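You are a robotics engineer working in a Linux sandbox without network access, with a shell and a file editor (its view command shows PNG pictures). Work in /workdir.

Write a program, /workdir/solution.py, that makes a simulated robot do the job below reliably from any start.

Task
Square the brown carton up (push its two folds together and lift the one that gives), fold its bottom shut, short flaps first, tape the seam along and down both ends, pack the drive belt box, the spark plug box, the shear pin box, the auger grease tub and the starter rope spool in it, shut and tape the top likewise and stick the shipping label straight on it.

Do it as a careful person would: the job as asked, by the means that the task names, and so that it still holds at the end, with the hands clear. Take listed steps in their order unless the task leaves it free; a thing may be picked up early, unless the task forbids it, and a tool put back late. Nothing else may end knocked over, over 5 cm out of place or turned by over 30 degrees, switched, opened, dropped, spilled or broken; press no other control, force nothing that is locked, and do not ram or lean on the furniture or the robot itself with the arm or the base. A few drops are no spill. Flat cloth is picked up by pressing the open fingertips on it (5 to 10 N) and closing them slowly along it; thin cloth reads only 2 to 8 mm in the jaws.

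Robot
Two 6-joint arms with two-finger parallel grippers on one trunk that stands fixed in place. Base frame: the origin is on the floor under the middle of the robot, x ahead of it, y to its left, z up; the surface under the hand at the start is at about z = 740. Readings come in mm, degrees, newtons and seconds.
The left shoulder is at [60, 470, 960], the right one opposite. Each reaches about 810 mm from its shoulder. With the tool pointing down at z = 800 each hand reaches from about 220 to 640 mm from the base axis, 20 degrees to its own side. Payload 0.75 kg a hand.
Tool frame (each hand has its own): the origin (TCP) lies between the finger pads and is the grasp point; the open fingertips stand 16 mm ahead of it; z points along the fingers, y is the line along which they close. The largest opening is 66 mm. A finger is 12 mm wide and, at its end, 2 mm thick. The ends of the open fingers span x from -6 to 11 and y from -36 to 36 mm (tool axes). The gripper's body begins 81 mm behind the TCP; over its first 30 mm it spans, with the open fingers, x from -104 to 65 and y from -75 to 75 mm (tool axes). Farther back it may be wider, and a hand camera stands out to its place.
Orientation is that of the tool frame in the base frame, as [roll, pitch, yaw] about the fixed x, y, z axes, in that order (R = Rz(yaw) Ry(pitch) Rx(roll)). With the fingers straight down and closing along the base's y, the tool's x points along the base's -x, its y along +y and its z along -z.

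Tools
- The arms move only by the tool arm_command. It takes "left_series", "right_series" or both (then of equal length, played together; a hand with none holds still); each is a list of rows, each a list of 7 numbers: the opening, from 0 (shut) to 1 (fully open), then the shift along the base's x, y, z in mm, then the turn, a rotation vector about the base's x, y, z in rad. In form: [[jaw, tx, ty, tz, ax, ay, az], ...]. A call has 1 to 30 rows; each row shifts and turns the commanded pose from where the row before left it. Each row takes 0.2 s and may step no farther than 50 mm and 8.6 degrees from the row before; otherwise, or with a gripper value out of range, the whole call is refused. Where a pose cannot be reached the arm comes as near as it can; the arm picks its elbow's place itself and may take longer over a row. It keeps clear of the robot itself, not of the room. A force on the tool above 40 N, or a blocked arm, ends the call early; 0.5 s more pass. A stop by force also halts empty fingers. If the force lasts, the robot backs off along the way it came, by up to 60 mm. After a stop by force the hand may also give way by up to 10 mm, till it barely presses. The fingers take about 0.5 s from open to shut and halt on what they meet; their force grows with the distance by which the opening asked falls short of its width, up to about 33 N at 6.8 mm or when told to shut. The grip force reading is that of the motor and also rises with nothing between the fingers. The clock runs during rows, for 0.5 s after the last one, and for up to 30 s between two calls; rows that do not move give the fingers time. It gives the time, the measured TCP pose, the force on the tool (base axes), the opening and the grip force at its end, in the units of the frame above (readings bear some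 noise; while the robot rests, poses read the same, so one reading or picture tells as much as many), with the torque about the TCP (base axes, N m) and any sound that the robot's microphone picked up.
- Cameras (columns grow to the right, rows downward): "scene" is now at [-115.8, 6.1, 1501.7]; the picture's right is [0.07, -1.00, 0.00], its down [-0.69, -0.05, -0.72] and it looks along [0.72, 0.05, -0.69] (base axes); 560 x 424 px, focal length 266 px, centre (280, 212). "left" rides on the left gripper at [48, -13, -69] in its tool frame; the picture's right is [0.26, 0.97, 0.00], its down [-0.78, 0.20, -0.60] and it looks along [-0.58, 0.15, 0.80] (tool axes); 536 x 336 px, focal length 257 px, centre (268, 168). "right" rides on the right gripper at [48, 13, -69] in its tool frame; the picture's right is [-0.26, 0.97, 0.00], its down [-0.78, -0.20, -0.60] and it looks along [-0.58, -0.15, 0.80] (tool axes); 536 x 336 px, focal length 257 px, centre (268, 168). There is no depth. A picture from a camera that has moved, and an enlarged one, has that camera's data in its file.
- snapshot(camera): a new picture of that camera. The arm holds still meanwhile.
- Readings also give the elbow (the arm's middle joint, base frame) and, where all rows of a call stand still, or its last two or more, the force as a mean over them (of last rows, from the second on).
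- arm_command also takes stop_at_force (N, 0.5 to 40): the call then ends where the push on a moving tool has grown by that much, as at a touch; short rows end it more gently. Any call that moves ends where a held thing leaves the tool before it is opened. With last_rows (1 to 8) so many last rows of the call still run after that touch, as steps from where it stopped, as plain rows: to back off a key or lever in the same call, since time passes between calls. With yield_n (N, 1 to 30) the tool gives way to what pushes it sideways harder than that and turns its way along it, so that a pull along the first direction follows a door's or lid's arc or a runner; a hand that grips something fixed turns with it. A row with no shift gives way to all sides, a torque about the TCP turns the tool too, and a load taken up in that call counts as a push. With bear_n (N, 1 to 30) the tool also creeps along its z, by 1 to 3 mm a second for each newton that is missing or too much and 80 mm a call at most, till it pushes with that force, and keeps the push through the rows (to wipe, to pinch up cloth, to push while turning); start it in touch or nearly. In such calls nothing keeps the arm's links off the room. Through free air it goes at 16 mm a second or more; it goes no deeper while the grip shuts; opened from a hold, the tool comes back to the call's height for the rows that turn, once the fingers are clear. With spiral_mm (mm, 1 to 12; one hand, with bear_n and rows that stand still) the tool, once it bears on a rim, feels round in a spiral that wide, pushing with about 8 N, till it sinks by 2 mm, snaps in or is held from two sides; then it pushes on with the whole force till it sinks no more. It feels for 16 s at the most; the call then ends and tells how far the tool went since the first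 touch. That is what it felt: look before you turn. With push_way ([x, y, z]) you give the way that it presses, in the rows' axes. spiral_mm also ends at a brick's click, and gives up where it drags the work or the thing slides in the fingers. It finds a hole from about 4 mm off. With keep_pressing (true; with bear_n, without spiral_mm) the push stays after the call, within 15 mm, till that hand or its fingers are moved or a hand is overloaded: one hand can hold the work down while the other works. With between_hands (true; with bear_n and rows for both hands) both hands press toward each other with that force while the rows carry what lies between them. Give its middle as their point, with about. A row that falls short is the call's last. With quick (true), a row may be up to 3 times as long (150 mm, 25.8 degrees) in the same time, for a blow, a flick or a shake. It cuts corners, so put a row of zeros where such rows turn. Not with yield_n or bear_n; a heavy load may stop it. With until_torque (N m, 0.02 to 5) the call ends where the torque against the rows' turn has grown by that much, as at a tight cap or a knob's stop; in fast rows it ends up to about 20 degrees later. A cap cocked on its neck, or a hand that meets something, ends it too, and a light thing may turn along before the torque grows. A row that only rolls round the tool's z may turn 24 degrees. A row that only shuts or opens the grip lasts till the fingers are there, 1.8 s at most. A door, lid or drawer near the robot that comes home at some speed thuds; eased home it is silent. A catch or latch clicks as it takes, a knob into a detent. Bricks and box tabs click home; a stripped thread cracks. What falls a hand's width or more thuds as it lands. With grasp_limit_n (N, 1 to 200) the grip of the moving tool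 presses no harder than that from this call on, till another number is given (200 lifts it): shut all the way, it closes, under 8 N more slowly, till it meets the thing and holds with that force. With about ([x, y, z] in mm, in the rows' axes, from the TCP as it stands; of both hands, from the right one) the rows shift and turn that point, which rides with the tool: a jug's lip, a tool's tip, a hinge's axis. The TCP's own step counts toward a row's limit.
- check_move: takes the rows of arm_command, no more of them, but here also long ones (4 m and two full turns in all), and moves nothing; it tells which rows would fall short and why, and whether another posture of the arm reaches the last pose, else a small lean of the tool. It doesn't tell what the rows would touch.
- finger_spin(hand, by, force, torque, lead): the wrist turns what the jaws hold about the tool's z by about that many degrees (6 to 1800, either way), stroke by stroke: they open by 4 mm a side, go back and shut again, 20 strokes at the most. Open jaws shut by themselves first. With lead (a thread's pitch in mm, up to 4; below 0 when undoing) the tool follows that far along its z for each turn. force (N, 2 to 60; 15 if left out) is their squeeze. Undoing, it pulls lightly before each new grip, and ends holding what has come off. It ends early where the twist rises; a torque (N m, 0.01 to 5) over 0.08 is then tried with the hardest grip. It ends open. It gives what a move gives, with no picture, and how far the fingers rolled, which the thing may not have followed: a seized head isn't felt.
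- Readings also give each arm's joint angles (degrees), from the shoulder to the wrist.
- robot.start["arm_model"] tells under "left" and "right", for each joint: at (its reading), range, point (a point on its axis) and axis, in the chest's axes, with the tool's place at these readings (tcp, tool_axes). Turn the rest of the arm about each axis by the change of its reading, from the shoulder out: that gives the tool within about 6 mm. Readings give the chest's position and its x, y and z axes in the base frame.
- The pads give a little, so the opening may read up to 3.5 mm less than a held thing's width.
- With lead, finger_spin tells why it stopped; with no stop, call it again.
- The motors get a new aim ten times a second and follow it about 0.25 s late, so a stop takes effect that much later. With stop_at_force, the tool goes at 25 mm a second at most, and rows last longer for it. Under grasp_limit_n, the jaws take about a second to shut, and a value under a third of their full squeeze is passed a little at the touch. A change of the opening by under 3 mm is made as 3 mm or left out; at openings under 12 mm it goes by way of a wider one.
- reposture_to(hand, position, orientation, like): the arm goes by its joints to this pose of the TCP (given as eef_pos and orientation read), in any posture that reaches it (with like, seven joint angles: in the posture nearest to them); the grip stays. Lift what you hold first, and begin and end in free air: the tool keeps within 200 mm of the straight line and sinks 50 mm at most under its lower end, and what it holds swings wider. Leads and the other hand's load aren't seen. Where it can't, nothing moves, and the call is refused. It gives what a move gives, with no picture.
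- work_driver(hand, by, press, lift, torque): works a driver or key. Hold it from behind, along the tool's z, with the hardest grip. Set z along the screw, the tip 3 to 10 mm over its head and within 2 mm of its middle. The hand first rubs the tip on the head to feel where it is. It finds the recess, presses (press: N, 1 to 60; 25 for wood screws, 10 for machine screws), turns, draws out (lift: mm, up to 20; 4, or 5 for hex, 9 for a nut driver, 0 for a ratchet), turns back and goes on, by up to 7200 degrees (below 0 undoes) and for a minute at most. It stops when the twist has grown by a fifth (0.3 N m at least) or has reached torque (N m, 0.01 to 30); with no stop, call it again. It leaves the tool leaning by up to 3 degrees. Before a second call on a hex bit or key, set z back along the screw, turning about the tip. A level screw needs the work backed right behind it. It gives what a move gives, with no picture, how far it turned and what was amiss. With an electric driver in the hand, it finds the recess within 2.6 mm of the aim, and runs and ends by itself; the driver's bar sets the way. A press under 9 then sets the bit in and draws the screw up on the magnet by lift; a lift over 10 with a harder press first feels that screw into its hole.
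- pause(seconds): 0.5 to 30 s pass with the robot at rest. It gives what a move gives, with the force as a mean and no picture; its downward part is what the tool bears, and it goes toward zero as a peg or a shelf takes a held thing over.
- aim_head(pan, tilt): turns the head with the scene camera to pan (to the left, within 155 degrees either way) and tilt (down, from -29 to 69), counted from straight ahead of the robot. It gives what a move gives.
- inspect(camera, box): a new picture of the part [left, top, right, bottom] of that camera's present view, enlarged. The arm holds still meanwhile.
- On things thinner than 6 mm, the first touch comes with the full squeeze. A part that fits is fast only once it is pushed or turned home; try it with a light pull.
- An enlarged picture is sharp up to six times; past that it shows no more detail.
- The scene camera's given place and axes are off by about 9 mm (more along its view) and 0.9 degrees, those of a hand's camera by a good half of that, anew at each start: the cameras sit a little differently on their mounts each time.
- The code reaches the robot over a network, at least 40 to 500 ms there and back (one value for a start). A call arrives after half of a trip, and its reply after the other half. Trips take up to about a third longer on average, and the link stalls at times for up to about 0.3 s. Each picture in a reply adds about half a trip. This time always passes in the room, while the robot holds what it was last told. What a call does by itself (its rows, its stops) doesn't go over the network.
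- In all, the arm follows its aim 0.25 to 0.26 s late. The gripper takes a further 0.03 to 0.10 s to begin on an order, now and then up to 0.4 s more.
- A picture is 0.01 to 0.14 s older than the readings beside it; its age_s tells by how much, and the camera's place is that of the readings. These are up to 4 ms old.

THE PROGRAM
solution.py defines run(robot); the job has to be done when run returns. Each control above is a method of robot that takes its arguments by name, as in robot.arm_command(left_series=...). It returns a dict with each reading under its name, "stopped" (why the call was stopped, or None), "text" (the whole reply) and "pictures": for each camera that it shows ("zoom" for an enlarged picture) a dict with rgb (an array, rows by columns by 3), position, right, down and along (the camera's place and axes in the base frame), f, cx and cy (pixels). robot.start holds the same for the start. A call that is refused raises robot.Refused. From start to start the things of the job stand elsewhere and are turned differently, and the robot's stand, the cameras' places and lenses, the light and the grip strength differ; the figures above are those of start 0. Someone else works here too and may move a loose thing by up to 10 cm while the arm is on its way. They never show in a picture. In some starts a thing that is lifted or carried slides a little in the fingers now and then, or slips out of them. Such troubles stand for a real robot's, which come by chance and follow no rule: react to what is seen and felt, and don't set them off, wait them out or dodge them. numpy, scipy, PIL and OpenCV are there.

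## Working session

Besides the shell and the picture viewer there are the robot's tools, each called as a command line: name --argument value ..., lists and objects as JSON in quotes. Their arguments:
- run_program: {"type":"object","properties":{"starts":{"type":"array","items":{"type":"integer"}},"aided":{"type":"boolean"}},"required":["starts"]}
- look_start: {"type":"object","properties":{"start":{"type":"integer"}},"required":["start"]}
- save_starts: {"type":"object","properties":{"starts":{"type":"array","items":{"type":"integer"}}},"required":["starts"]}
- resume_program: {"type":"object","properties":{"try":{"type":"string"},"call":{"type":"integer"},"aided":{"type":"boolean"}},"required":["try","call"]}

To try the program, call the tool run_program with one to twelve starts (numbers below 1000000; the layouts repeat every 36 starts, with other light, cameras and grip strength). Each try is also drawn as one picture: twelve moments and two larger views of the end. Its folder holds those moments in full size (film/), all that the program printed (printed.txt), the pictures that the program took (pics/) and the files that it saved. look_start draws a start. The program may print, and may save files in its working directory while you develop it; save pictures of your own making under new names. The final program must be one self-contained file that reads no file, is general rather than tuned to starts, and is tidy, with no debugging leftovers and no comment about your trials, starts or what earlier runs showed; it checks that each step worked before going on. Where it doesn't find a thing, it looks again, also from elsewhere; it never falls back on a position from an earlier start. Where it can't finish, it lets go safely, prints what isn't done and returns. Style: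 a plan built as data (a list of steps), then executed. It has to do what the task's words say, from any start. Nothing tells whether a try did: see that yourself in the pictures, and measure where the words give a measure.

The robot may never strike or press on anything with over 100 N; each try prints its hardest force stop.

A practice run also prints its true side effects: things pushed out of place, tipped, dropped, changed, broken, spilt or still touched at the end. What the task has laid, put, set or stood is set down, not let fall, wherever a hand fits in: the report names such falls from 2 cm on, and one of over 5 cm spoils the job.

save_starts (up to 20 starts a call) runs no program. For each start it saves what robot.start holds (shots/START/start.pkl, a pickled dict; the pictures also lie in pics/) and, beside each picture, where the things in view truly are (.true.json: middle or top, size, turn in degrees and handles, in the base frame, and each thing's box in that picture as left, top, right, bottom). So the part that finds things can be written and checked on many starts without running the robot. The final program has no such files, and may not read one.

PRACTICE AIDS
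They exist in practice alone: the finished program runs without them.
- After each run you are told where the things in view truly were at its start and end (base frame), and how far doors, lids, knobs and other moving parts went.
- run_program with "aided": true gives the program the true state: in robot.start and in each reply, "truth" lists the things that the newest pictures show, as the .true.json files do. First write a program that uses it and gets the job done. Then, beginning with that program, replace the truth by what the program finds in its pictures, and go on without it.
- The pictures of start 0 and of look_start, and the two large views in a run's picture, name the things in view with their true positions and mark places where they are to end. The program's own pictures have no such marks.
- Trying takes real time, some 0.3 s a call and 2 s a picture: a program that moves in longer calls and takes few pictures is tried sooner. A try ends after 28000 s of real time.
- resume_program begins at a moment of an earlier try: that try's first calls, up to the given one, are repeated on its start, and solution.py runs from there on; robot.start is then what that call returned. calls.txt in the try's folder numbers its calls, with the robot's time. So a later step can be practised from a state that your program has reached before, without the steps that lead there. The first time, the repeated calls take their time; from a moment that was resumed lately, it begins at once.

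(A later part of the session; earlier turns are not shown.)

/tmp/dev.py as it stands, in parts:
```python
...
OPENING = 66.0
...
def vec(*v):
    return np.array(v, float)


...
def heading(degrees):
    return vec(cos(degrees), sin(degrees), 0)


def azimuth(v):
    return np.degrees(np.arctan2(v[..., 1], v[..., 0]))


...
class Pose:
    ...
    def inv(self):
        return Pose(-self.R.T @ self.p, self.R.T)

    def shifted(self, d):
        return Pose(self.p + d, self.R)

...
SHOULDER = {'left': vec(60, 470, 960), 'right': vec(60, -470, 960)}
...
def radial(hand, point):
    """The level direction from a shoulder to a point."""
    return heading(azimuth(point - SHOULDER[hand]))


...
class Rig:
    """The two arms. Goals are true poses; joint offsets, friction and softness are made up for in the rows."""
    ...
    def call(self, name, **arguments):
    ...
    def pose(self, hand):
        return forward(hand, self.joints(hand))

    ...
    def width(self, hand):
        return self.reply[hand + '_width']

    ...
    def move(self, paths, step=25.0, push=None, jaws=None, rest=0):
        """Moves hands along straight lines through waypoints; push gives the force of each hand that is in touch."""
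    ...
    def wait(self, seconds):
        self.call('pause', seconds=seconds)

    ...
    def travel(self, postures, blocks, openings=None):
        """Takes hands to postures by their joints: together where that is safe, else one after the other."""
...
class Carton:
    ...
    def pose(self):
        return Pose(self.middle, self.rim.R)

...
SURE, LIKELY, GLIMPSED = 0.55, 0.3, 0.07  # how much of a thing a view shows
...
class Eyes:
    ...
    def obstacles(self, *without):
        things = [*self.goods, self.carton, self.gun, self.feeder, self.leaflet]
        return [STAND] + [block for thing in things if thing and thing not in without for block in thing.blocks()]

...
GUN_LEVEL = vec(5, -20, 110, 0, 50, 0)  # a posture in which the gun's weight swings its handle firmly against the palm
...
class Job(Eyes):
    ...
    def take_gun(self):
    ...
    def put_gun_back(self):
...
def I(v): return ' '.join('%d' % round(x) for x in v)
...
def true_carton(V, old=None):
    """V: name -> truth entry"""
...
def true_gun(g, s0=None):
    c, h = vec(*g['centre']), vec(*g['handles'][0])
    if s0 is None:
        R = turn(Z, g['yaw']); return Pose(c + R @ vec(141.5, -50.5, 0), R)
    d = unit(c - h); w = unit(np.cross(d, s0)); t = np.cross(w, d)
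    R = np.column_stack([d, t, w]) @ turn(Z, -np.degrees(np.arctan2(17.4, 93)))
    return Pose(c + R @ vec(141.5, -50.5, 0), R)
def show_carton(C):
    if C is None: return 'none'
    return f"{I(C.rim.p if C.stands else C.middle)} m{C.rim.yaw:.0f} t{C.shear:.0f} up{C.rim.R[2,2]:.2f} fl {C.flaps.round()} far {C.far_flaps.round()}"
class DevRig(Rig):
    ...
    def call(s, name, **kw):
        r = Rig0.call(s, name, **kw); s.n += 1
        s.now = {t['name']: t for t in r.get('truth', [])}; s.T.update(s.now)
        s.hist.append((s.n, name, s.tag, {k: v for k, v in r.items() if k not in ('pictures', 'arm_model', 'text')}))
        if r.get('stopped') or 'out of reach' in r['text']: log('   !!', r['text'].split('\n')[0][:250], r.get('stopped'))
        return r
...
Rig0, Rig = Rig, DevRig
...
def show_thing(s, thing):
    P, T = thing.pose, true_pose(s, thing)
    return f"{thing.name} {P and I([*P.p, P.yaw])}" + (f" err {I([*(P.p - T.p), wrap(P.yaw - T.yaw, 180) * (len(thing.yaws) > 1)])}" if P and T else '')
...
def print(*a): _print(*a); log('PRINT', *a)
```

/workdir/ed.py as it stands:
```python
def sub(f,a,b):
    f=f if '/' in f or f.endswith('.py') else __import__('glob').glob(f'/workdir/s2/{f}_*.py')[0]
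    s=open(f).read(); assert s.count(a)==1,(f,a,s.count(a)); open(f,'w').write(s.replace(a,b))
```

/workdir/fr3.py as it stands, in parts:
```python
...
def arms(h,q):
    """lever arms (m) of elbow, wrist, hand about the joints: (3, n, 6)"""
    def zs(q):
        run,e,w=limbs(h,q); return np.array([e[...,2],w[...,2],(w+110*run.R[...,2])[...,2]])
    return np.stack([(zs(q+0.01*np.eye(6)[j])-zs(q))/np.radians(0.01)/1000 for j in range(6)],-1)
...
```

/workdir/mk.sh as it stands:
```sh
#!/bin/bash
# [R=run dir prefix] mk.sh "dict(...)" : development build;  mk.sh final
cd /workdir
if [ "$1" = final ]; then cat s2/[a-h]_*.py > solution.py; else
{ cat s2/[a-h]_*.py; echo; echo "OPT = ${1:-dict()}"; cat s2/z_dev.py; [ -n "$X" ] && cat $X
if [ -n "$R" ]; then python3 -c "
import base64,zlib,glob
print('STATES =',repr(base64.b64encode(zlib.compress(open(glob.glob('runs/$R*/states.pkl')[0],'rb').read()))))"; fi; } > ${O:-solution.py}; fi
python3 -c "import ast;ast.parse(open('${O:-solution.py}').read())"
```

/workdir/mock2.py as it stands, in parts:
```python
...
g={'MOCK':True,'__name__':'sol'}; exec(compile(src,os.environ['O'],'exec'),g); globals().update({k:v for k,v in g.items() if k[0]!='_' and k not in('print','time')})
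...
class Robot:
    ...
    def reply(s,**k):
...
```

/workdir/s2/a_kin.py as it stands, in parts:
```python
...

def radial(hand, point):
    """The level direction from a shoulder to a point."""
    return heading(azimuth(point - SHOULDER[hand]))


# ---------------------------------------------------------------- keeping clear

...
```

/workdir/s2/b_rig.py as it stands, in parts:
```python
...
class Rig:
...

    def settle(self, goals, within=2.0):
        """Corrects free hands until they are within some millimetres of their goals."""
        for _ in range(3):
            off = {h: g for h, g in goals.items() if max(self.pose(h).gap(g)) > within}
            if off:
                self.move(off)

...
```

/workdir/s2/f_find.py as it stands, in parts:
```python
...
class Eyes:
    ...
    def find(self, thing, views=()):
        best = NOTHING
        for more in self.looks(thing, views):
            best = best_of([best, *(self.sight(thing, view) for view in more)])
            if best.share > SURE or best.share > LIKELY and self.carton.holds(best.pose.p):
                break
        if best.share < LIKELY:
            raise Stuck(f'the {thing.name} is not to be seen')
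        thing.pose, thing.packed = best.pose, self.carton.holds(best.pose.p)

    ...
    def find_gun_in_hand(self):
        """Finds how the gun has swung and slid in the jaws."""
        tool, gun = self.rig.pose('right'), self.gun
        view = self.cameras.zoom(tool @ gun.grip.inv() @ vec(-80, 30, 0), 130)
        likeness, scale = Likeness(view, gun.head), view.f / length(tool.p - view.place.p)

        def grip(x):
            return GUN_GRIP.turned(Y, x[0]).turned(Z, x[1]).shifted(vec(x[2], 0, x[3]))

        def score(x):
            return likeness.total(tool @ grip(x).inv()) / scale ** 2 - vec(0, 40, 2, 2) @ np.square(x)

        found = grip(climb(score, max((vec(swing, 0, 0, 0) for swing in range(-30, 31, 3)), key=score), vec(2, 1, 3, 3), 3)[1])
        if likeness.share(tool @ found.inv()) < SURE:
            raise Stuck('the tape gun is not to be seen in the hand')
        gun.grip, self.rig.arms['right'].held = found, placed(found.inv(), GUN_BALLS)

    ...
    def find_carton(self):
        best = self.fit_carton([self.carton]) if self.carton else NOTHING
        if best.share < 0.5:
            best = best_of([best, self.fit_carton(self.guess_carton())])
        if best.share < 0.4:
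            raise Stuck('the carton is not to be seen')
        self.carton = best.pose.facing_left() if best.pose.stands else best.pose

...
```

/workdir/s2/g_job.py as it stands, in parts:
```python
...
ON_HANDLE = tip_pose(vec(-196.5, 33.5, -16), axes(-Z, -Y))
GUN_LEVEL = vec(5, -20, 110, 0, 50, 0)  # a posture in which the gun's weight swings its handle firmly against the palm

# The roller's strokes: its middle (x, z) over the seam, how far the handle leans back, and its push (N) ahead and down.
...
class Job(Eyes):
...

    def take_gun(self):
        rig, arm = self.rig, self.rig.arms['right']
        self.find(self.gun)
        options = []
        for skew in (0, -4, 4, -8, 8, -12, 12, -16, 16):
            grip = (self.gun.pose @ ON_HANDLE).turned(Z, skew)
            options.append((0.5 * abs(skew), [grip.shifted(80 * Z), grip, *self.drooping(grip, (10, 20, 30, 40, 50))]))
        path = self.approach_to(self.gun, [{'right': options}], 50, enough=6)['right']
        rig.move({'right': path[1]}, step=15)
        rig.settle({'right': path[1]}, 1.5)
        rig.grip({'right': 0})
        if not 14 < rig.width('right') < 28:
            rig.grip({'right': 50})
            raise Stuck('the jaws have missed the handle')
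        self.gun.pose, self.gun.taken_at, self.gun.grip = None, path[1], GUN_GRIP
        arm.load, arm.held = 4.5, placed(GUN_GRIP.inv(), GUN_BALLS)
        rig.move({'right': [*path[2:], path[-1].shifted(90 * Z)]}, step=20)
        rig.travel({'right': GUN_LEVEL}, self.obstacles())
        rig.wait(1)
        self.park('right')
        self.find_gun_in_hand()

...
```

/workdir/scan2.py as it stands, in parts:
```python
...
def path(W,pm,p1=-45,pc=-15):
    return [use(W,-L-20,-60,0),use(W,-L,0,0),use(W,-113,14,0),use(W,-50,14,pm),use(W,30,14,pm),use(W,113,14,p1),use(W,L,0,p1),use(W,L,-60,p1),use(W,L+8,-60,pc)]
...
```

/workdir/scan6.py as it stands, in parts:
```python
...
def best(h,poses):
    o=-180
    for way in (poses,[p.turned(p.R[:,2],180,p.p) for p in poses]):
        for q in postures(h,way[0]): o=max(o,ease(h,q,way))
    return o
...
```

```bash
cd /workdir; cat > /tmp/e.py <<'EOF'
from ed import sub
sub('f',"        if best.share < 0.4:\n","        if best.share < LIKELY:\n")
sub('f',"for swing in range(-30, 31, 3))","for swing in range(-51, 31, 3))")
sub('b','''    def settle(self''','''    def limit_grip(self, hand, force):
        self.call('arm_command', grasp_limit_n=force, **{hand + '_series': [[self.arms[hand].opening / OPENING, *[0] * 6]] * 4})

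    def settle(self''')
sub('g','''GUN_LEVEL = vec(5, -20, 110, 0, 50, 0)  # a posture in which the gun's weight swings its handle firmly against the palm
''','')
sub('g','''    def take_gun(self):
''','''    def take_gun(self):
        """Lifts the handle in an eased grip, so that it swings until its end bears against the palm, and then grips it hard."""
''')
sub('g',"(10, 20, 30, 40, 50))]))","(10, 20, 30, 40, 50, 60))]))")
sub('g','''        rig.move({'right': [*path[2:], path[-1].shifted(90 * Z)]}, step=20)
        rig.travel({'right': GUN_LEVEL}, self.obstacles())
        rig.wait(1)
''','''        rig.limit_grip('right', 12)
        try:
            rig.move({'right': path[2:]}, step=15, rest=2)
        finally:
            rig.limit_grip('right', 200)
        rig.move({'right': path[-1].shifted(80 * Z)})
''')
sub('a','''def radial(hand, point):
    """The level direction from a shoulder to a point."""
    return heading(azimuth(point - SHOULDER[hand]))


''','')
EOF
grep -n "radial" s2/*.py mock2.py; python3 /tmp/e.py; grep -n "def arm_command" -A6 mock2.py
cat > x_gun.py <<'EOF'
def experiment(job):
    rig=job.rig
    def T():
        if 'red tape gun' not in rig.now: return None
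        P=rig.pose('right'); g=true_gun(rig.now['red tape gun'],-P.R[:,1]).inv()@P
        return I(g.p)+' droop %.0f'%np.degrees(np.arcsin(g.R[0,2]))+' ff %.0f w %.1f'%(rig.reply['right_finger_force'],rig.width('right'))
    lim=Rig0.limit_grip
    def limit(s,h,f):
        a=T(); lim(s,h,f); print('limit',f,a,'->',T())
    Rig.limit_grip=limit
    print('carton',show_carton(job.carton)[:24],'|',show_carton(true_carton(rig.T))[:24]); print([show_thing(job,t).split('err')[-1] for t in (job.gun,job.feeder,*job.goods)])
    rig.tag='take the tape gun'
    try:
        job.take_gun(); g=job.gun.grip; print('seen',I(g.p),'droop %.0f'%np.degrees(np.arcsin(g.R[0,2])),'true',T())
        job.put_gun_back(); print(show_thing(job,job.gun))
    except Stuck as e: print('STUCK',e)
EOF
X=x_gun.py ./mk.sh "dict(until='make room for the carton')"
```

```text
s2/a_kin.py:210:def radial(hand, point):
60:    def arm_command(s,**k):
61-        hs=[h for h in HANDS if h+'_series' in k]; n=len(k[hs[0]+'_series']); assert 0<n<=30
62-        for h in hs:
63-            P=forward(h,s.q[h])
64-            for r in k[h+'_series']:
65-                assert np.linalg.norm(r[1:4])<=50 and np.linalg.norm(r[4:])<=.1501
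66-                P=Pose(P.p+r[1:4],from_rotvec(r[4:])@P.R); s.q[h]=s.q[h]+wrap(inverse(h,P,np.sign(s.q[h][4]))-s.q[h]); s.w[h]=66*r[0]
```

run_program --starts '[37,42,38,40,79,80,82,83]' --aided true

```text
start 37: the program ran to its end; ended at 129 s after 61 calls; force stops 0; side effects: none; picture: runs/088_start37/film.png
truly, at the start (base frame, mm): brown carton middle [420.0, -30.0, 742.0], turned -90.0 degrees; drive belt box middle [629.0, 228.0, 753.0], turned 94.0 degrees; brown carton inside top [375.0, -30.0, 818.0], turned -90.0 degrees; spark plug box middle [302.0, 290.0, 752.0], turned 116.0 degrees; shear pin box middle [448.0, 153.0, 754.0], turned 47.0 degrees; auger grease tub middle [603.0, 82.0, 758.0], turned -11.0 degrees; starter rope spool middle [474.0, 320.0, 755.0], turned 6.0 degrees; shipping label middle [565.0, -375.0, 815.0], turned -90.0 degrees; brown carton back bottom flap middle [331.0, -180.0, 751.0], turned to 0.0 degrees (shut 90.0, open 0.0); brown carton back wall middle [420.0, -180.0, 751.0], turned to 178.0 degrees (shut 90.0, open 0.0); brown carton front bottom flap middle [331.0, -30.0, 742.0], turned to 0.0 degrees (shut 90.0, open 0.0); brown carton left bottom flap middle [335.0, 5.0, 748.0], turned to 0.0 degrees (shut 90.0, open 0.0); brown carton left wall middle [420.0, 5.0, 748.0], turned to 2.0 degrees (shut 90.0, open 0.0); brown carton back top flap middle [509.0, -180.0, 751.0], turned to 0.0 degrees (shut 90.0, open 0.0); brown carton front top flap middle [509.0, -30.0, 742.0], turned to 0.0 degrees (shut 90.0, open 0.0); brown carton left top flap middle [505.0, 5.0, 748.0], turned to 0.0 degrees (shut 90.0, open 0.0)
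truly, at the end (base frame, mm): drive belt box middle [629.0, 228.0, 753.0], turned 94.0 degrees; brown carton inside top [375.0, -30.0, 818.0], turned -90.0 degrees; spark plug box middle [302.0, 290.0, 752.0], turned 116.0 degrees; shear pin box middle [448.0, 153.0, 754.0], turned 47.0 degrees; auger grease tub middle [603.0, 82.0, 758.0], turned -11.0 degrees; starter rope spool middle [474.0, 320.0, 755.0], turned 6.0 degrees; shipping label middle [565.0, -375.0, 815.0], turned -90.0 degrees; red tape gun middle [424.0, -517.0, 769.0], turned 11.0 degrees; label feeder middle [591.0, -375.0, 777.0], turned -90.0 degrees; brown carton right wall middle [420.0, -215.0, 744.0], turned to 2.0 degrees (shut 90.0, open 0.0); brown carton back bottom flap middle [331.0, -180.0, 751.0], turned to 0.0 degrees (shut 90.0, open 0.0); brown carton back wall middle [420.0, -180.0, 751.0], turned to 178.0 degrees (shut 90.0, open 0.0); brown carton right top flap middle [505.0, -215.0, 744.0], turned to -0.0 degrees (shut 90.0, open 0.0); brown carton back top flap middle [509.0, -180.0, 751.0], turned to 0.0 degrees (shut 90.0, open 0.0)
truly, parts that move: brown carton back bottom flap turns from 90 (shut) to 0 (open) degrees: 0 at the start, 0 to 0 on the way, 0 at the end; brown carton back wall turns from 90 (shut) to 0 (open) degrees: 178 at the start, 178 to 178 on the way, 178 at the end; brown carton front bottom flap turns from 90 (shut) to 0 (open) degrees: 0 at the start, 0 to 0 on the way, 0 at the end; brown carton left bottom flap turns from 90 (shut) to 0 (open) degrees: 0 at the start, 0 to 0 on the way, 0 at the end; brown carton left wall turns from 90 (shut) to 0 (open) degrees: 2 at the start, 2 to 2 on the way, 2 at the end; brown carton back top flap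 turns from 90 (shut) to 0 (open) degrees: 0 at the start, 0 to 0 on the way, 0 at the end; brown carton front top flap turns from 90 (shut) to 0 (open) degrees: 0 at the start, 0 to 0 on the way, 0 at the end; brown carton left top flap turns from 90 (shut) to 0 (open) degrees: 0 at the start, 0 to 0 on the way, 0 at the end
carton 418 -105 746 m90 t2 up0. | 420 -105 746 m90 t2 up-0
[' -2 4 0 2', ' -3 0 0 0', ' -2 0 0 0', ' -2 0 0 1', ' -1 -1 0 -1', ' -4 0 0 0', ' -5 -2 0 0']
limit 12 -198 34 0 droop 0 ff 33 w 21.6 -> -198 34 0 droop 0 ff 13 w 21.8
limit 200 -204 34 -8 droop 52 ff 14 w 21.8 -> -205 33 -8 droop 52 ff 32 w 21.6
seen -203 34 -7 droop 53 true -202 33 -4 droop 52 ff 32 w 21.6
tape gun 572 -535 769 12 err -1 5 0 2

start 42: the program ran to its end; ended at 117 s after 62 calls; force stops 0; side effects: none; picture: runs/088_start42/film.png
truly, at the start (base frame, mm): brown carton middle [370.0, 20.0, 742.0], turned -90.0 degrees; drive belt box middle [566.0, 201.0, 753.0], turned -13.0 degrees; brown carton inside top [325.0, 20.0, 818.0], turned -90.0 degrees; spark plug box middle [455.0, 364.0, 752.0], turned -70.0 degrees; shear pin box middle [335.0, 215.0, 754.0], turned -98.0 degrees; auger grease tub middle [568.0, 305.0, 758.0], turned -45.0 degrees; starter rope spool middle [384.0, 391.0, 755.0], turned -14.0 degrees; shipping label middle [515.0, -325.0, 815.0], turned -90.0 degrees; brown carton back bottom flap middle [281.0, -130.0, 751.0], turned to 0.0 degrees (shut 90.0, open 0.0); brown carton front bottom flap middle [281.0, 20.0, 742.0], turned to 0.0 degrees (shut 90.0, open 0.0); brown carton left bottom flap middle [285.0, 55.0, 748.0], turned to 0.0 degrees (shut 90.0, open 0.0); brown carton back wall middle [370.0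, -130.0, 751.0], turned to 178.0 degrees (shut 90.0, open 0.0); brown carton left wall middle [370.0, 55.0, 748.0], turned to 2.0 degrees (shut 90.0, open 0.0); brown carton back top flap middle [459.0, -130.0, 751.0], turned to 0.0 degrees (shut 90.0, open 0.0); brown carton front top flap middle [459.0, 20.0, 742.0], turned to 0.0 degrees (shut 90.0, open 0.0); brown carton left top flap middle [455.0, 55.0, 748.0], turned to 0.0 degrees (shut 90.0, open 0.0)
truly, at the end (base frame, mm): drive belt box middle [566.0, 201.0, 753.0], turned -13.0 degrees; brown carton inside top [325.0, 20.0, 818.0], turned -90.0 degrees; spark plug box middle [455.0, 364.0, 752.0], turned -70.0 degrees; shear pin box middle [335.0, 215.0, 754.0], turned -98.0 degrees; auger grease tub middle [568.0, 305.0, 758.0], turned -45.0 degrees; starter rope spool middle [384.0, 391.0, 755.0], turned -14.0 degrees; shipping label middle [515.0, -325.0, 815.0], turned -90.0 degrees; red tape gun middle [375.0, -468.0, 769.0], turned 11.0 degrees; label feeder middle [541.0, -325.0, 777.0], turned -90.0 degrees; brown carton right wall middle [370.0, -165.0, 744.0], turned to 2.0 degrees (shut 90.0, open 0.0); brown carton right top flap middle [455.0, -165.0, 744.0], turned to -0.0 degrees (shut 90.0, open 0.0); brown carton back wall middle [370.0, -130.0, 751.0], turned to 178.0 degrees (shut 90.0, open 0.0); brown carton back bottom flap middle [281.0, -130.0, 751.0], turned to 0.0 degrees (shut 90.0, open 0.0); brown carton back top flap middle [459.0, -130.0, 751.0], turned to 0.0 degrees (shut 90.0, open 0.0)
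truly, parts that move: brown carton back bottom flap turns from 90 (shut) to 0 (open) degrees: 0 at the start, 0 to 0 on the way, 0 at the end; brown carton front bottom flap turns from 90 (shut) to 0 (open) degrees: 0 at the start, 0 to 0 on the way, 0 at the end; brown carton left bottom flap turns from 90 (shut) to 0 (open) degrees: 0 at the start, 0 to 0 on the way, 0 at the end; brown carton back wall turns from 90 (shut) to 0 (open) degrees: 178 at the start, 178 to 178 on the way, 178 at the end; brown carton left wall turns from 90 (shut) to 0 (open) degrees: 2 at the start, 2 to 2 on the way, 2 at the end; brown carton back top flap turns from 90 (shut) to 0 (open) degrees: 0 at the start, 0 to 0 on the way, 0 at the end; brown carton front top flap turns from 90 (shut) to 0 (open) degrees: 0 at the start, 0 to 0 on the way, 0 at the end; brown carton left top flap turns from 90 (shut) to 0 (open) degrees: 0 at the start, 0 to 0 on the way, 0 at the end
carton 370 -55 746 m90 t2 up0.0 | 370 -55 746 m90 t2 up0.0
[' 0 2 0 1', ' 0 0 0 0', ' 0 1 0 0', ' 0 1 0 0', ' 0 1 0 0', ' -3 0 0 0', ' -2 -1 0 0']
limit 12 -198 33 -1 droop -0 ff 33 w 21.8 -> -198 33 -1 droop -0 ff 14 w 21.8
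limit 200 -205 33 -7 droop 53 ff 14 w 21.8 -> -205 33 -8 droop 53 ff 32 w 21.8
seen -206 34 -9 droop 56 true -206 33 -8 droop 54 ff 33 w 21.8
tape gun 522 -489 769 11 err -1 1 0 0

start 38: the program ran to its end; ended at 120 s after 64 calls; force stops 0; side effects: none; picture: runs/088_start38/film.png
truly, at the start (base frame, mm): drive belt box middle [479.0, 335.0, 753.0], turned 58.0 degrees; brown carton inside top [239.0, 85.0, 818.0], turned -89.0 degrees; spark plug box middle [261.0, 391.0, 752.0], turned 124.0 degrees; shear pin box middle [369.0, 271.0, 754.0], turned 32.0 degrees; auger grease tub middle [611.0, 334.0, 758.0], turned -3.0 degrees; starter rope spool middle [494.0, 72.0, 755.0], turned -51.0 degrees; shipping label middle [514.0, -250.0, 815.0], turned -78.0 degrees; brown carton back top flap middle [375.0, -63.0, 751.0], turned to 0.0 degrees (shut 90.0, open 0.0); brown carton back wall middle [286.0, -65.0, 751.0], turned to 178.0 degrees (shut 90.0, open 0.0); brown carton front top flap middle [373.0, 87.0, 742.0], turned to 0.0 degrees (shut 90.0, open 0.0); brown carton left top flap middle [368.0, 122.0, 748.0], turned to 0.0 degrees (shut 90.0, open 0.0); brown carton left wall middle [283.0, 120.0, 748.0], turned to 2.0 degrees (shut 90.0, open 0.0); brown carton back bottom flap middle [197.0, -66.0, 751.0], turned to 0.0 degrees (shut 90.0, open 0.0); brown carton left bottom flap middle [198.0, 119.0, 748.0], turned to 0.0 degrees (shut 90.0, open 0.0); label feeder middle [539.0, -244.0, 777.0], turned -78.0 degrees
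truly, at the end (base frame, mm): drive belt box middle [479.0, 335.0, 753.0], turned 58.0 degrees; brown carton inside top [239.0, 85.0, 818.0], turned -89.0 degrees; spark plug box middle [261.0, 391.0, 752.0], turned 124.0 degrees; shear pin box middle [369.0, 271.0, 754.0], turned 32.0 degrees; auger grease tub middle [611.0, 334.0, 758.0], turned -3.0 degrees; starter rope spool middle [494.0, 72.0, 755.0], turned -51.0 degrees; shipping label middle [514.0, -250.0, 815.0], turned -78.0 degrees; red tape gun middle [497.0, -439.0, 769.0], turned 15.0 degrees; label feeder middle [539.0, -244.0, 777.0], turned -78.0 degrees; brown carton left top flap middle [368.0, 122.0, 748.0], turned to 0.0 degrees (shut 90.0, open 0.0); brown carton left wall middle [283.0, 120.0, 748.0], turned to 2.0 degrees (shut 90.0, open 0.0)
truly, parts that move: brown carton back top flap turns from 90 (shut) to 0 (open) degrees: 0 at the start, 0 to 0 on the way, 0 at the end; brown carton back wall turns from 90 (shut) to 0 (open) degrees: 178 at the start, 178 to 178 on the way, 178 at the end; brown carton front top flap turns from 90 (shut) to 0 (open) degrees: 0 at the start, 0 to 0 on the way, 0 at the end; brown carton left top flap turns from 90 (shut) to 0 (open) degrees: 0 at the start, 0 to 0 on the way, 0 at the end; brown carton left wall turns from 90 (shut) to 0 (open) degrees: 2 at the start, 2 to 2 on the way, 2 at the end; brown carton back bottom flap turns from 90 (shut) to 0 (open) degrees: 0 at the start, 0 to 0 on the way, 0 at the end; brown carton left bottom flap turns from 90 (shut) to 0 (open) degrees: 0 at the start, 0 to 0 on the way, 0 at the end; brown carton right top flap turns from 90 (shut) to 0 (open) degrees: -0 at the start, -0 to -0 on the way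, -0 at the end
carton 286 13 746 m92 t2 up0.00 | 285 10 746 m91 t2 up0.00
[' 5 2 0 0', ' 3 6 0 1', ' -5 5 0 1', ' -7 3 0 1', ' -5 4 0 1', ' -7 5 0 0', ' -5 4 0 0']
limit 12 -189 36 3 droop 0 ff 33 w 21.6 -> -189 36 4 droop 0 ff 13 w 22.0
limit 200 -200 37 2 droop 53 ff 13 w 22.0 -> -201 37 2 droop 53 ff 32 w 21.6
seen -204 34 -6 droop 54 true -206 31 -8 droop 53 ff 33 w 21.6
tape gun 652 -449 769 15 err 6 2 0 0

start 40: the program ran to its end; ended at 123 s after 62 calls; force stops 0; side effects: none; picture: runs/088_start40/film.png
truly, at the start (base frame, mm): drive belt box middle [598.0, 80.0, 753.0], turned 106.0 degrees; brown carton inside top [260.0, -76.0, 818.0], turned -90.0 degrees; spark plug box middle [296.0, 107.0, 752.0], turned 86.0 degrees; shear pin box middle [365.0, 388.0, 754.0], turned 153.0 degrees; auger grease tub middle [277.0, 198.0, 758.0], turned -98.0 degrees; starter rope spool middle [487.0, 181.0, 755.0], turned -157.0 degrees; shipping label middle [609.0, -373.0, 815.0], turned -105.0 degrees; brown carton left wall middle [304.0, -41.0, 748.0], turned to 2.0 degrees (shut 90.0, open 0.0); brown carton left top flap middle [389.0, -41.0, 748.0], turned to 0.0 degrees (shut 90.0, open 0.0); brown carton front top flap middle [393.0, -76.0, 742.0], turned to 0.0 degrees (shut 90.0, open 0.0); brown carton back wall middle [305.0, -226.0, 751.0], turned to 178.0 degrees (shut 90.0, open 0.0); brown carton left bottom flap middle [219.0, -41.0, 748.0], turned to 0.0 degrees (shut 90.0, open 0.0); brown carton back top flap middle [394.0, -226.0, 751.0], turned to 0.0 degrees (shut 90.0, open 0.0); brown carton back bottom flap middle [216.0, -226.0, 751.0], turned to 0.0 degrees (shut 90.0, open 0.0)
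truly, at the end (base frame, mm): drive belt box middle [598.0, 80.0, 753.0], turned 106.0 degrees; brown carton inside top [260.0, -76.0, 818.0], turned -90.0 degrees; spark plug box middle [296.0, 107.0, 752.0], turned 86.0 degrees; shear pin box middle [365.0, 388.0, 754.0], turned 153.0 degrees; auger grease tub middle [277.0, 198.0, 758.0], turned -98.0 degrees; starter rope spool middle [487.0, 181.0, 755.0], turned -157.0 degrees; shipping label middle [609.0, -373.0, 815.0], turned -105.0 degrees; red tape gun middle [371.0, -471.0, 769.0], turned 7.0 degrees; brown carton right top flap middle [390.0, -261.0, 744.0], turned to -0.0 degrees (shut 90.0, open 0.0); brown carton back top flap middle [394.0, -226.0, 751.0], turned to 0.0 degrees (shut 90.0, open 0.0); brown carton back wall middle [305.0, -226.0, 751.0], turned to 178.0 degrees (shut 90.0, open 0.0); brown carton back bottom flap middle [216.0, -226.0, 751.0], turned to 0.0 degrees (shut 90.0, open 0.0); label feeder middle [634.0, -380.0, 777.0], turned -105.0 degrees
truly, parts that move: brown carton left wall turns from 90 (shut) to 0 (open) degrees: 2 at the start, 2 to 2 on the way, 2 at the end; brown carton left top flap turns from 90 (shut) to 0 (open) degrees: 0 at the start, 0 to 0 on the way, 0 at the end; brown carton front top flap turns from 90 (shut) to 0 (open) degrees: 0 at the start, 0 to 0 on the way, 0 at the end; brown carton back wall turns from 90 (shut) to 0 (open) degrees: 178 at the start, 178 to 178 on the way, 178 at the end; brown carton left bottom flap turns from 90 (shut) to 0 (open) degrees: 0 at the start, 0 to 0 on the way, 0 at the end; brown carton back top flap turns from 90 (shut) to 0 (open) degrees: 0 at the start, 0 to 0 on the way, 0 at the end; brown carton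 back bottom flap turns from 90 (shut) to 0 (open) degrees: 0 at the start, 0 to 0 on the way, 0 at the end; brown carton front bottom flap turns from 90 (shut) to 0 (open) degrees: 0 at the start, 0 to 0 on the way, 0 at the end
carton 305 -150 746 m90 t2 up0. | 305 -151 747 m90 t2 up0.
[' 1 -2 0 -1', ' 2 3 0 0', ' -1 3 0 0', ' -2 1 0 0', ' -4 3 0 2', ' -4 1 0 0', ' -5 2 0 0']
limit 12 -195 34 -1 droop -0 ff 33 w 22.6 -> -195 34 -1 droop -0 ff 14 w 22.9
limit 200 -204 36 -7 droop 51 ff 11 w 21.9 -> -203 36 -7 droop 50 ff 32 w 21.7
seen -202 34 -9 droop 51 true -204 30 -8 droop 50 ff 32 w 21.7
tape gun 518 -508 769 6 err 1 -4 0 -2

start 79: the program ran to its end; ended at 127 s after 61 calls; force stops 0; side effects: none; picture: runs/088_start79/film.png
truly, at the start (base frame, mm): brown carton middle [361.0, -49.0, 742.0], turned -94.0 degrees; drive belt box middle [575.0, -54.0, 753.0], turned -91.0 degrees; brown carton inside top [317.0, -46.0, 818.0], turned -94.0 degrees; spark plug box middle [276.0, 212.0, 752.0], turned 24.0 degrees; shear pin box middle [568.0, 87.0, 754.0], turned -40.0 degrees; auger grease tub middle [379.0, 324.0, 758.0], turned 127.0 degrees; starter rope spool middle [500.0, 297.0, 755.0], turned 39.0 degrees; shipping label middle [517.0, -362.0, 815.0], turned -72.0 degrees; brown carton back wall middle [351.0, -199.0, 751.0], turned to 178.0 degrees (shut 90.0, open 0.0); brown carton back bottom flap middle [262.0, -193.0, 751.0], turned to 0.0 degrees (shut 90.0, open 0.0); brown carton back top flap middle [439.0, -205.0, 751.0], turned to 0.0 degrees (shut 90.0, open 0.0); brown carton left wall middle [363.0, -14.0, 748.0], turned to 2.0 degrees (shut 90.0, open 0.0); brown carton front bottom flap middle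 [272.0, -43.0, 742.0], turned to 0.0 degrees (shut 90.0, open 0.0); brown carton left bottom flap middle [279.0, -8.0, 748.0], turned to 0.0 degrees (shut 90.0, open 0.0); brown carton left top flap middle [448.0, -20.0, 748.0], turned to 0.0 degrees (shut 90.0, open 0.0); brown carton front top flap middle [450.0, -55.0, 742.0], turned to 0.0 degrees (shut 90.0, open 0.0)
truly, at the end (base frame, mm): drive belt box middle [575.0, -54.0, 753.0], turned -91.0 degrees; brown carton inside top [317.0, -46.0, 818.0], turned -94.0 degrees; spark plug box middle [276.0, 212.0, 752.0], turned 24.0 degrees; shear pin box middle [568.0, 87.0, 754.0], turned -40.0 degrees; auger grease tub middle [379.0, 324.0, 758.0], turned 127.0 degrees; starter rope spool middle [500.0, 297.0, 755.0], turned 39.0 degrees; shipping label middle [517.0, -362.0, 815.0], turned -72.0 degrees; red tape gun middle [379.0, -512.0, 769.0], turned 4.0 degrees; label feeder middle [542.0, -354.0, 777.0], turned -72.0 degrees; brown carton right top flap middle [433.0, -240.0, 744.0], turned to -0.0 degrees (shut 90.0, open 0.0); brown carton back wall middle [351.0, -199.0, 751.0], turned to 178.0 degrees (shut 90.0, open 0.0); brown carton back top flap middle [439.0, -205.0, 751.0], turned to 0.0 degrees (shut 90.0, open 0.0); brown carton back bottom flap middle [262.0, -193.0, 751.0], turned to 0.0 degrees (shut 90.0, open 0.0)
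truly, parts that move: brown carton back wall turns from 90 (shut) to 0 (open) degrees: 178 at the start, 178 to 178 on the way, 178 at the end; brown carton back bottom flap turns from 90 (shut) to 0 (open) degrees: 0 at the start, 0 to 0 on the way, 0 at the end; brown carton back top flap turns from 90 (shut) to 0 (open) degrees: 0 at the start, 0 to 0 on the way, 0 at the end; brown carton left wall turns from 90 (shut) to 0 (open) degrees: 2 at the start, 2 to 2 on the way, 2 at the end; brown carton front bottom flap turns from 90 (shut) to 0 (open) degrees: 0 at the start, 0 to 0 on the way, 0 at the end; brown carton left bottom flap turns from 90 (shut) to 0 (open) degrees: 0 at the start, 0 to 0 on the way, 0 at the end; brown carton left top flap turns from 90 (shut) to 0 (open) degrees: 0 at the start, 0 to 0 on the way, 0 at the end; brown carton front top flap turns from 90 (shut) to 0 (open) degrees: 0 at the start, 0 to 0 on the way, 0 at the end
carton 354 -124 746 m85 t2 up0. | 356 -124 747 m86 t2 up-0
[' -6 -4 0 -1', ' -5 0 0 -1', ' -3 -1 0 -1', ' -1 1 0 0', ' -2 0 0 0', ' -2 1 0 0', ' -5 0 0 0']
limit 12 -202 31 -1 droop 0 ff 33 w 21.9 -> -202 31 -1 droop 0 ff 14 w 22.3
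limit 200 -206 31 -10 droop 52 ff 13 w 21.9 -> -206 31 -10 droop 52 ff 33 w 21.6
seen -204 34 -9 droop 55 true -202 35 -3 droop 53 ff 32 w 21.6
tape gun 518 -557 769 2 err -6 -5 0 -2

start 80: the program ran to its end; ended at 120 s after 62 calls; force stops 0; side effects: none; picture: runs/088_start80/film.png
truly, at the start (base frame, mm): drive belt box middle [281.0, 197.0, 753.0], turned -164.0 degrees; brown carton inside top [394.0, -95.0, 818.0], turned -110.0 degrees; spark plug box middle [449.0, 177.0, 752.0], turned 99.0 degrees; shear pin box middle [620.0, 128.0, 754.0], turned -89.0 degrees; auger grease tub middle [283.0, 70.0, 758.0], turned 80.0 degrees; starter rope spool middle [526.0, 68.0, 755.0], turned -173.0 degrees; shipping label middle [612.0, -409.0, 815.0], turned -101.0 degrees; brown carton back bottom flap middle [301.0, -221.0, 751.0], turned to 0.0 degrees (shut 90.0, open 0.0); brown carton back wall middle [384.0, -251.0, 751.0], turned to 178.0 degrees (shut 90.0, open 0.0); brown carton front bottom flap middle [352.0, -80.0, 742.0], turned to 0.0 degrees (shut 90.0, open 0.0); brown carton left bottom flap middle [368.0, -48.0, 748.0], turned to 0.0 degrees (shut 90.0, open 0.0); brown carton left wall middle [447.0, -77.0, 748.0], turned to 2.0 degrees (shut 90.0, open 0.0); brown carton back top flap middle [468.0, -282.0, 751.0], turned to 0.0 degrees (shut 90.0, open 0.0); brown carton front top flap middle [519.0, -141.0, 742.0], turned to 0.0 degrees (shut 90.0, open 0.0); brown carton left top flap middle [527.0, -106.0, 748.0], turned to 0.0 degrees (shut 90.0, open 0.0)
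truly, at the end (base frame, mm): drive belt box middle [281.0, 197.0, 753.0], turned -164.0 degrees; brown carton inside top [394.0, -95.0, 818.0], turned -110.0 degrees; spark plug box middle [449.0, 177.0, 752.0], turned 99.0 degrees; shear pin box middle [620.0, 128.0, 754.0], turned -89.0 degrees; auger grease tub middle [283.0, 70.0, 758.0], turned 80.0 degrees; starter rope spool middle [526.0, 68.0, 755.0], turned -173.0 degrees; shipping label middle [612.0, -409.0, 815.0], turned -101.0 degrees; red tape gun middle [373.0, -526.0, 769.0], turned 0.0 degrees; brown carton right top flap middle [452.0, -313.0, 744.0], turned to -0.0 degrees (shut 90.0, open 0.0); brown carton back wall middle [384.0, -251.0, 751.0], turned to 178.0 degrees (shut 90.0, open 0.0); brown carton back top flap middle [468.0, -282.0, 751.0], turned to 0.0 degrees (shut 90.0, open 0.0); brown carton back bottom flap middle [301.0, -221.0, 751.0], turned to 0.0 degrees (shut 90.0, open 0.0); label feeder middle [638.0, -414.0, 777.0], turned -101.0 degrees
truly, parts that move: brown carton back bottom flap turns from 90 (shut) to 0 (open) degrees: 0 at the start, 0 to 0 on the way, 0 at the end; brown carton back wall turns from 90 (shut) to 0 (open) degrees: 178 at the start, 178 to 178 on the way, 178 at the end; brown carton front bottom flap turns from 90 (shut) to 0 (open) degrees: 0 at the start, 0 to 0 on the way, 0 at the end; brown carton left bottom flap turns from 90 (shut) to 0 (open) degrees: 0 at the start, 0 to 0 on the way, 0 at the end; brown carton left wall turns from 90 (shut) to 0 (open) degrees: 2 at the start, 2 to 2 on the way, 2 at the end; brown carton back top flap turns from 90 (shut) to 0 (open) degrees: 0 at the start, 0 to 0 on the way, 0 at the end; brown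 carton front top flap turns from 90 (shut) to 0 (open) degrees: 0 at the start, 0 to 0 on the way, 0 at the end; brown carton left top flap turns from 90 (shut) to 0 (open) degrees: 0 at the start, 0 to 0 on the way, 0 at the end
carton 408 -181 746 m70 t2 up0. | 410 -181 746 m70 t2 up-0
[' -3 -1 0 0', ' -2 -1 0 0', ' -1 1 0 0', ' -1 0 0 0', ' 0 -1 0 2', ' -3 0 0 0', ' -4 -1 0 0']
limit 12 -200 33 -1 droop -0 ff 32 w 21.7 -> -200 33 -1 droop -0 ff 14 w 21.9
limit 200 -207 33 -11 droop 51 ff 14 w 21.9 -> -208 33 -10 droop 51 ff 32 w 21.7
seen -207 34 -8 droop 56 true -206 33 -2 droop 55 ff 31 w 21.7
tape gun 510 -578 769 0 err -4 -1 0 0

start 82: the program ran to its end; ended at 121 s after 61 calls; force stops 0; side effects: none; picture: runs/088_start82/film.png
truly, at the start (base frame, mm): brown carton middle [421.0, 40.0, 742.0], turned -72.0 degrees; drive belt box middle [286.0, 427.0, 753.0], turned -60.0 degrees; brown carton inside top [378.0, 27.0, 818.0], turned -72.0 degrees; spark plug box middle [242.0, 304.0, 752.0], turned 118.0 degrees; shear pin box middle [465.0, 245.0, 754.0], turned -165.0 degrees; auger grease tub middle [404.0, 352.0, 758.0], turned -16.0 degrees; starter rope spool middle [565.0, 239.0, 755.0], turned -54.0 degrees; shipping label middle [571.0, -274.0, 815.0], turned -98.0 degrees; brown carton left bottom flap middle [329.0, 48.0, 748.0], turned to 0.0 degrees (shut 90.0, open 0.0); brown carton front bottom flap middle [336.0, 13.0, 742.0], turned to 0.0 degrees (shut 90.0, open 0.0); brown carton back bottom flap middle [381.0, -130.0, 751.0], turned to 0.0 degrees (shut 90.0, open 0.0); brown carton left wall middle [410.0, 74.0, 748.0], turned to 2.0 degrees (shut 90.0, open 0.0); brown carton back wall middle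 [466.0, -103.0, 751.0], turned to 178.0 degrees (shut 90.0, open 0.0); brown carton left top flap middle [491.0, 99.0, 748.0], turned to 0.0 degrees (shut 90.0, open 0.0); brown carton front top flap middle [506.0, 67.0, 742.0], turned to 0.0 degrees (shut 90.0, open 0.0); brown carton back top flap middle [551.0, -76.0, 751.0], turned to 0.0 degrees (shut 90.0, open 0.0)
truly, at the end (base frame, mm): drive belt box middle [286.0, 427.0, 753.0], turned -60.0 degrees; brown carton inside top [378.0, 27.0, 818.0], turned -72.0 degrees; spark plug box middle [242.0, 304.0, 752.0], turned 118.0 degrees; shear pin box middle [465.0, 245.0, 754.0], turned -165.0 degrees; auger grease tub middle [404.0, 352.0, 758.0], turned -16.0 degrees; starter rope spool middle [565.0, 239.0, 755.0], turned -54.0 degrees; shipping label middle [571.0, -274.0, 815.0], turned -98.0 degrees; red tape gun middle [425.0, -415.0, 769.0], turned -4.0 degrees; label feeder middle [597.0, -278.0, 777.0], turned -98.0 degrees; brown carton right bottom flap middle [396.0, -162.0, 744.0], turned to -0.0 degrees (shut 90.0, open 0.0); brown carton back bottom flap middle [381.0, -130.0, 751.0], turned to 0.0 degrees (shut 90.0, open 0.0); brown carton right wall middle [477.0, -137.0, 744.0], turned to 2.0 degrees (shut 90.0, open 0.0)
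truly, parts that move: brown carton left bottom flap turns from 90 (shut) to 0 (open) degrees: 0 at the start, 0 to 0 on the way, 0 at the end; brown carton front bottom flap turns from 90 (shut) to 0 (open) degrees: 0 at the start, 0 to 0 on the way, 0 at the end; brown carton back bottom flap turns from 90 (shut) to 0 (open) degrees: 0 at the start, 0 to 0 on the way, 0 at the end; brown carton left wall turns from 90 (shut) to 0 (open) degrees: 2 at the start, 2 to 2 on the way, 2 at the end; brown carton back wall turns from 90 (shut) to 0 (open) degrees: 178 at the start, 178 to 178 on the way, 178 at the end; brown carton left top flap turns from 90 (shut) to 0 (open) degrees: 0 at the start, 0 to 0 on the way, 0 at the end; brown carton front top flap turns from 90 (shut) to 0 (open) degrees: 0 at the start, 0 to 0 on the way, 0 at the end; brown carton back top flap turns from 90 (shut) to 0 (open) degrees: 0 at the start, 0 to 0 on the way, 0 at the end
carton 444 -27 746 m108 t2 up0. | 443 -31 746 m108 t2 up-0
[' 7 9 0 2', ' 4 6 0 1', ' -5 3 0 1', ' -3 2 0 1', ' -3 6 0 2', ' -5 3 0 0', ' -7 5 0 0']
limit 12 -191 37 -1 droop -0 ff 33 w 22.2 -> -191 37 -1 droop -0 ff 14 w 22.6
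limit 200 -201 39 -3 droop 51 ff 12 w 21.8 -> -200 39 -3 droop 52 ff 32 w 21.7
seen -202 34 -9 droop 53 true -208 30 -11 droop 52 ff 33 w 21.7
tape gun 569 -468 769 -2 err 7 7 0 2

start 83: the program ran to its end; ended at 233 s after 101 calls; force stops 0; side effects: none; picture: runs/088_start83/film.png
truly, at the start (base frame, mm): brown carton middle [453.0, 62.0, 742.0], turned -85.0 degrees; drive belt box middle [654.0, 186.0, 753.0], turned -36.0 degrees; brown carton inside top [409.0, 59.0, 818.0], turned -85.0 degrees; spark plug box middle [360.0, 354.0, 752.0], turned -71.0 degrees; shear pin box middle [667.0, 321.0, 754.0], turned 45.0 degrees; auger grease tub middle [438.0, 286.0, 758.0], turned 108.0 degrees; starter rope spool middle [523.0, 357.0, 755.0], turned -30.0 degrees; shipping label middle [703.0, -266.0, 815.0], turned -95.0 degrees; brown carton back bottom flap middle [376.0, -94.0, 751.0], turned to 0.0 degrees (shut 90.0, open 0.0); brown carton front bottom flap middle [365.0, 55.0, 742.0], turned to 0.0 degrees (shut 90.0, open 0.0); brown carton left bottom flap middle [366.0, 90.0, 748.0], turned to 0.0 degrees (shut 90.0, open 0.0); brown carton back wall middle [465.0, -87.0, 751.0], turned to 178.0 degrees (shut 90.0, open 0.0); brown carton left wall middle [450.0, 97.0, 748.0], turned to 2.0 degrees (shut 90.0, open 0.0); brown carton back top flap middle [553.0, -80.0, 751.0], turned to 0.0 degrees (shut 90.0, open 0.0); brown carton front top flap middle [542.0, 69.0, 742.0], turned to 0.0 degrees (shut 90.0, open 0.0); brown carton left top flap middle [535.0, 104.0, 748.0], turned to 0.0 degrees (shut 90.0, open 0.0)
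truly, at the end (base frame, mm): drive belt box middle [654.0, 186.0, 753.0], turned -36.0 degrees; brown carton inside top [409.0, 59.0, 818.0], turned -85.0 degrees; spark plug box middle [360.0, 354.0, 752.0], turned -71.0 degrees; shear pin box middle [667.0, 321.0, 754.0], turned 45.0 degrees; auger grease tub middle [438.0, 286.0, 758.0], turned 108.0 degrees; starter rope spool middle [523.0, 357.0, 755.0], turned -30.0 degrees; shipping label middle [703.0, -266.0, 815.0], turned -95.0 degrees; red tape gun middle [447.0, -402.0, 769.0], turned 18.0 degrees; brown carton right bottom flap middle [383.0, -129.0, 744.0], turned to -0.0 degrees (shut 90.0, open 0.0)
truly, parts that move: brown carton back bottom flap turns from 90 (shut) to 0 (open) degrees: 0 at the start, 0 to 0 on the way, 0 at the end; brown carton front bottom flap turns from 90 (shut) to 0 (open) degrees: 0 at the start, 0 to 0 on the way, 0 at the end; brown carton left bottom flap turns from 90 (shut) to 0 (open) degrees: 0 at the start, 0 to 0 on the way, 0 at the end; brown carton back wall turns from 90 (shut) to 0 (open) degrees: 178 at the start, 178 to 178 on the way, 178 at the end; brown carton left wall turns from 90 (shut) to 0 (open) degrees: 2 at the start, 2 to 2 on the way, 2 at the end; brown carton back top flap turns from 90 (shut) to 0 (open) degrees: 0 at the start, 0 to 0 on the way, 0 at the end; brown carton front top flap turns from 90 (shut) to 0 (open) degrees: 0 at the start, 0 to 0 on the way, 0 at the end; brown carton left top flap turns from 90 (shut) to 0 (open) degrees: 0 at the start, 0 to 0 on the way, 0 at the end
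Trouble as I look over the bench: a move ended early: out of reach.
carton 459 -15 746 m94 t2 up0.0 | 459 -13 746 m94 t2 up-0.
[' -2 -8 0 -2', ' -454 145 0 -74', ' 0 -2 0 0', ' 1 -2 0 1', ' 1 -5 0 -8', ' -1 -3 0 0', ' -308 -726 0 0']
limit 12 -199 32 -2 droop -0 ff 28 w 21.8 -> -199 32 -2 droop -0 ff 12 w 22.1
limit 200 -206 31 -9 droop 51 ff 11 w 21.8 -> -206 31 -10 droop 51 ff 27 w 21.7
seen -204 34 -9 droop 50 true -204 35 -6 droop 51 ff 27 w 21.7
tape gun 596 -415 769 16 err -2 -9 0 -2
```

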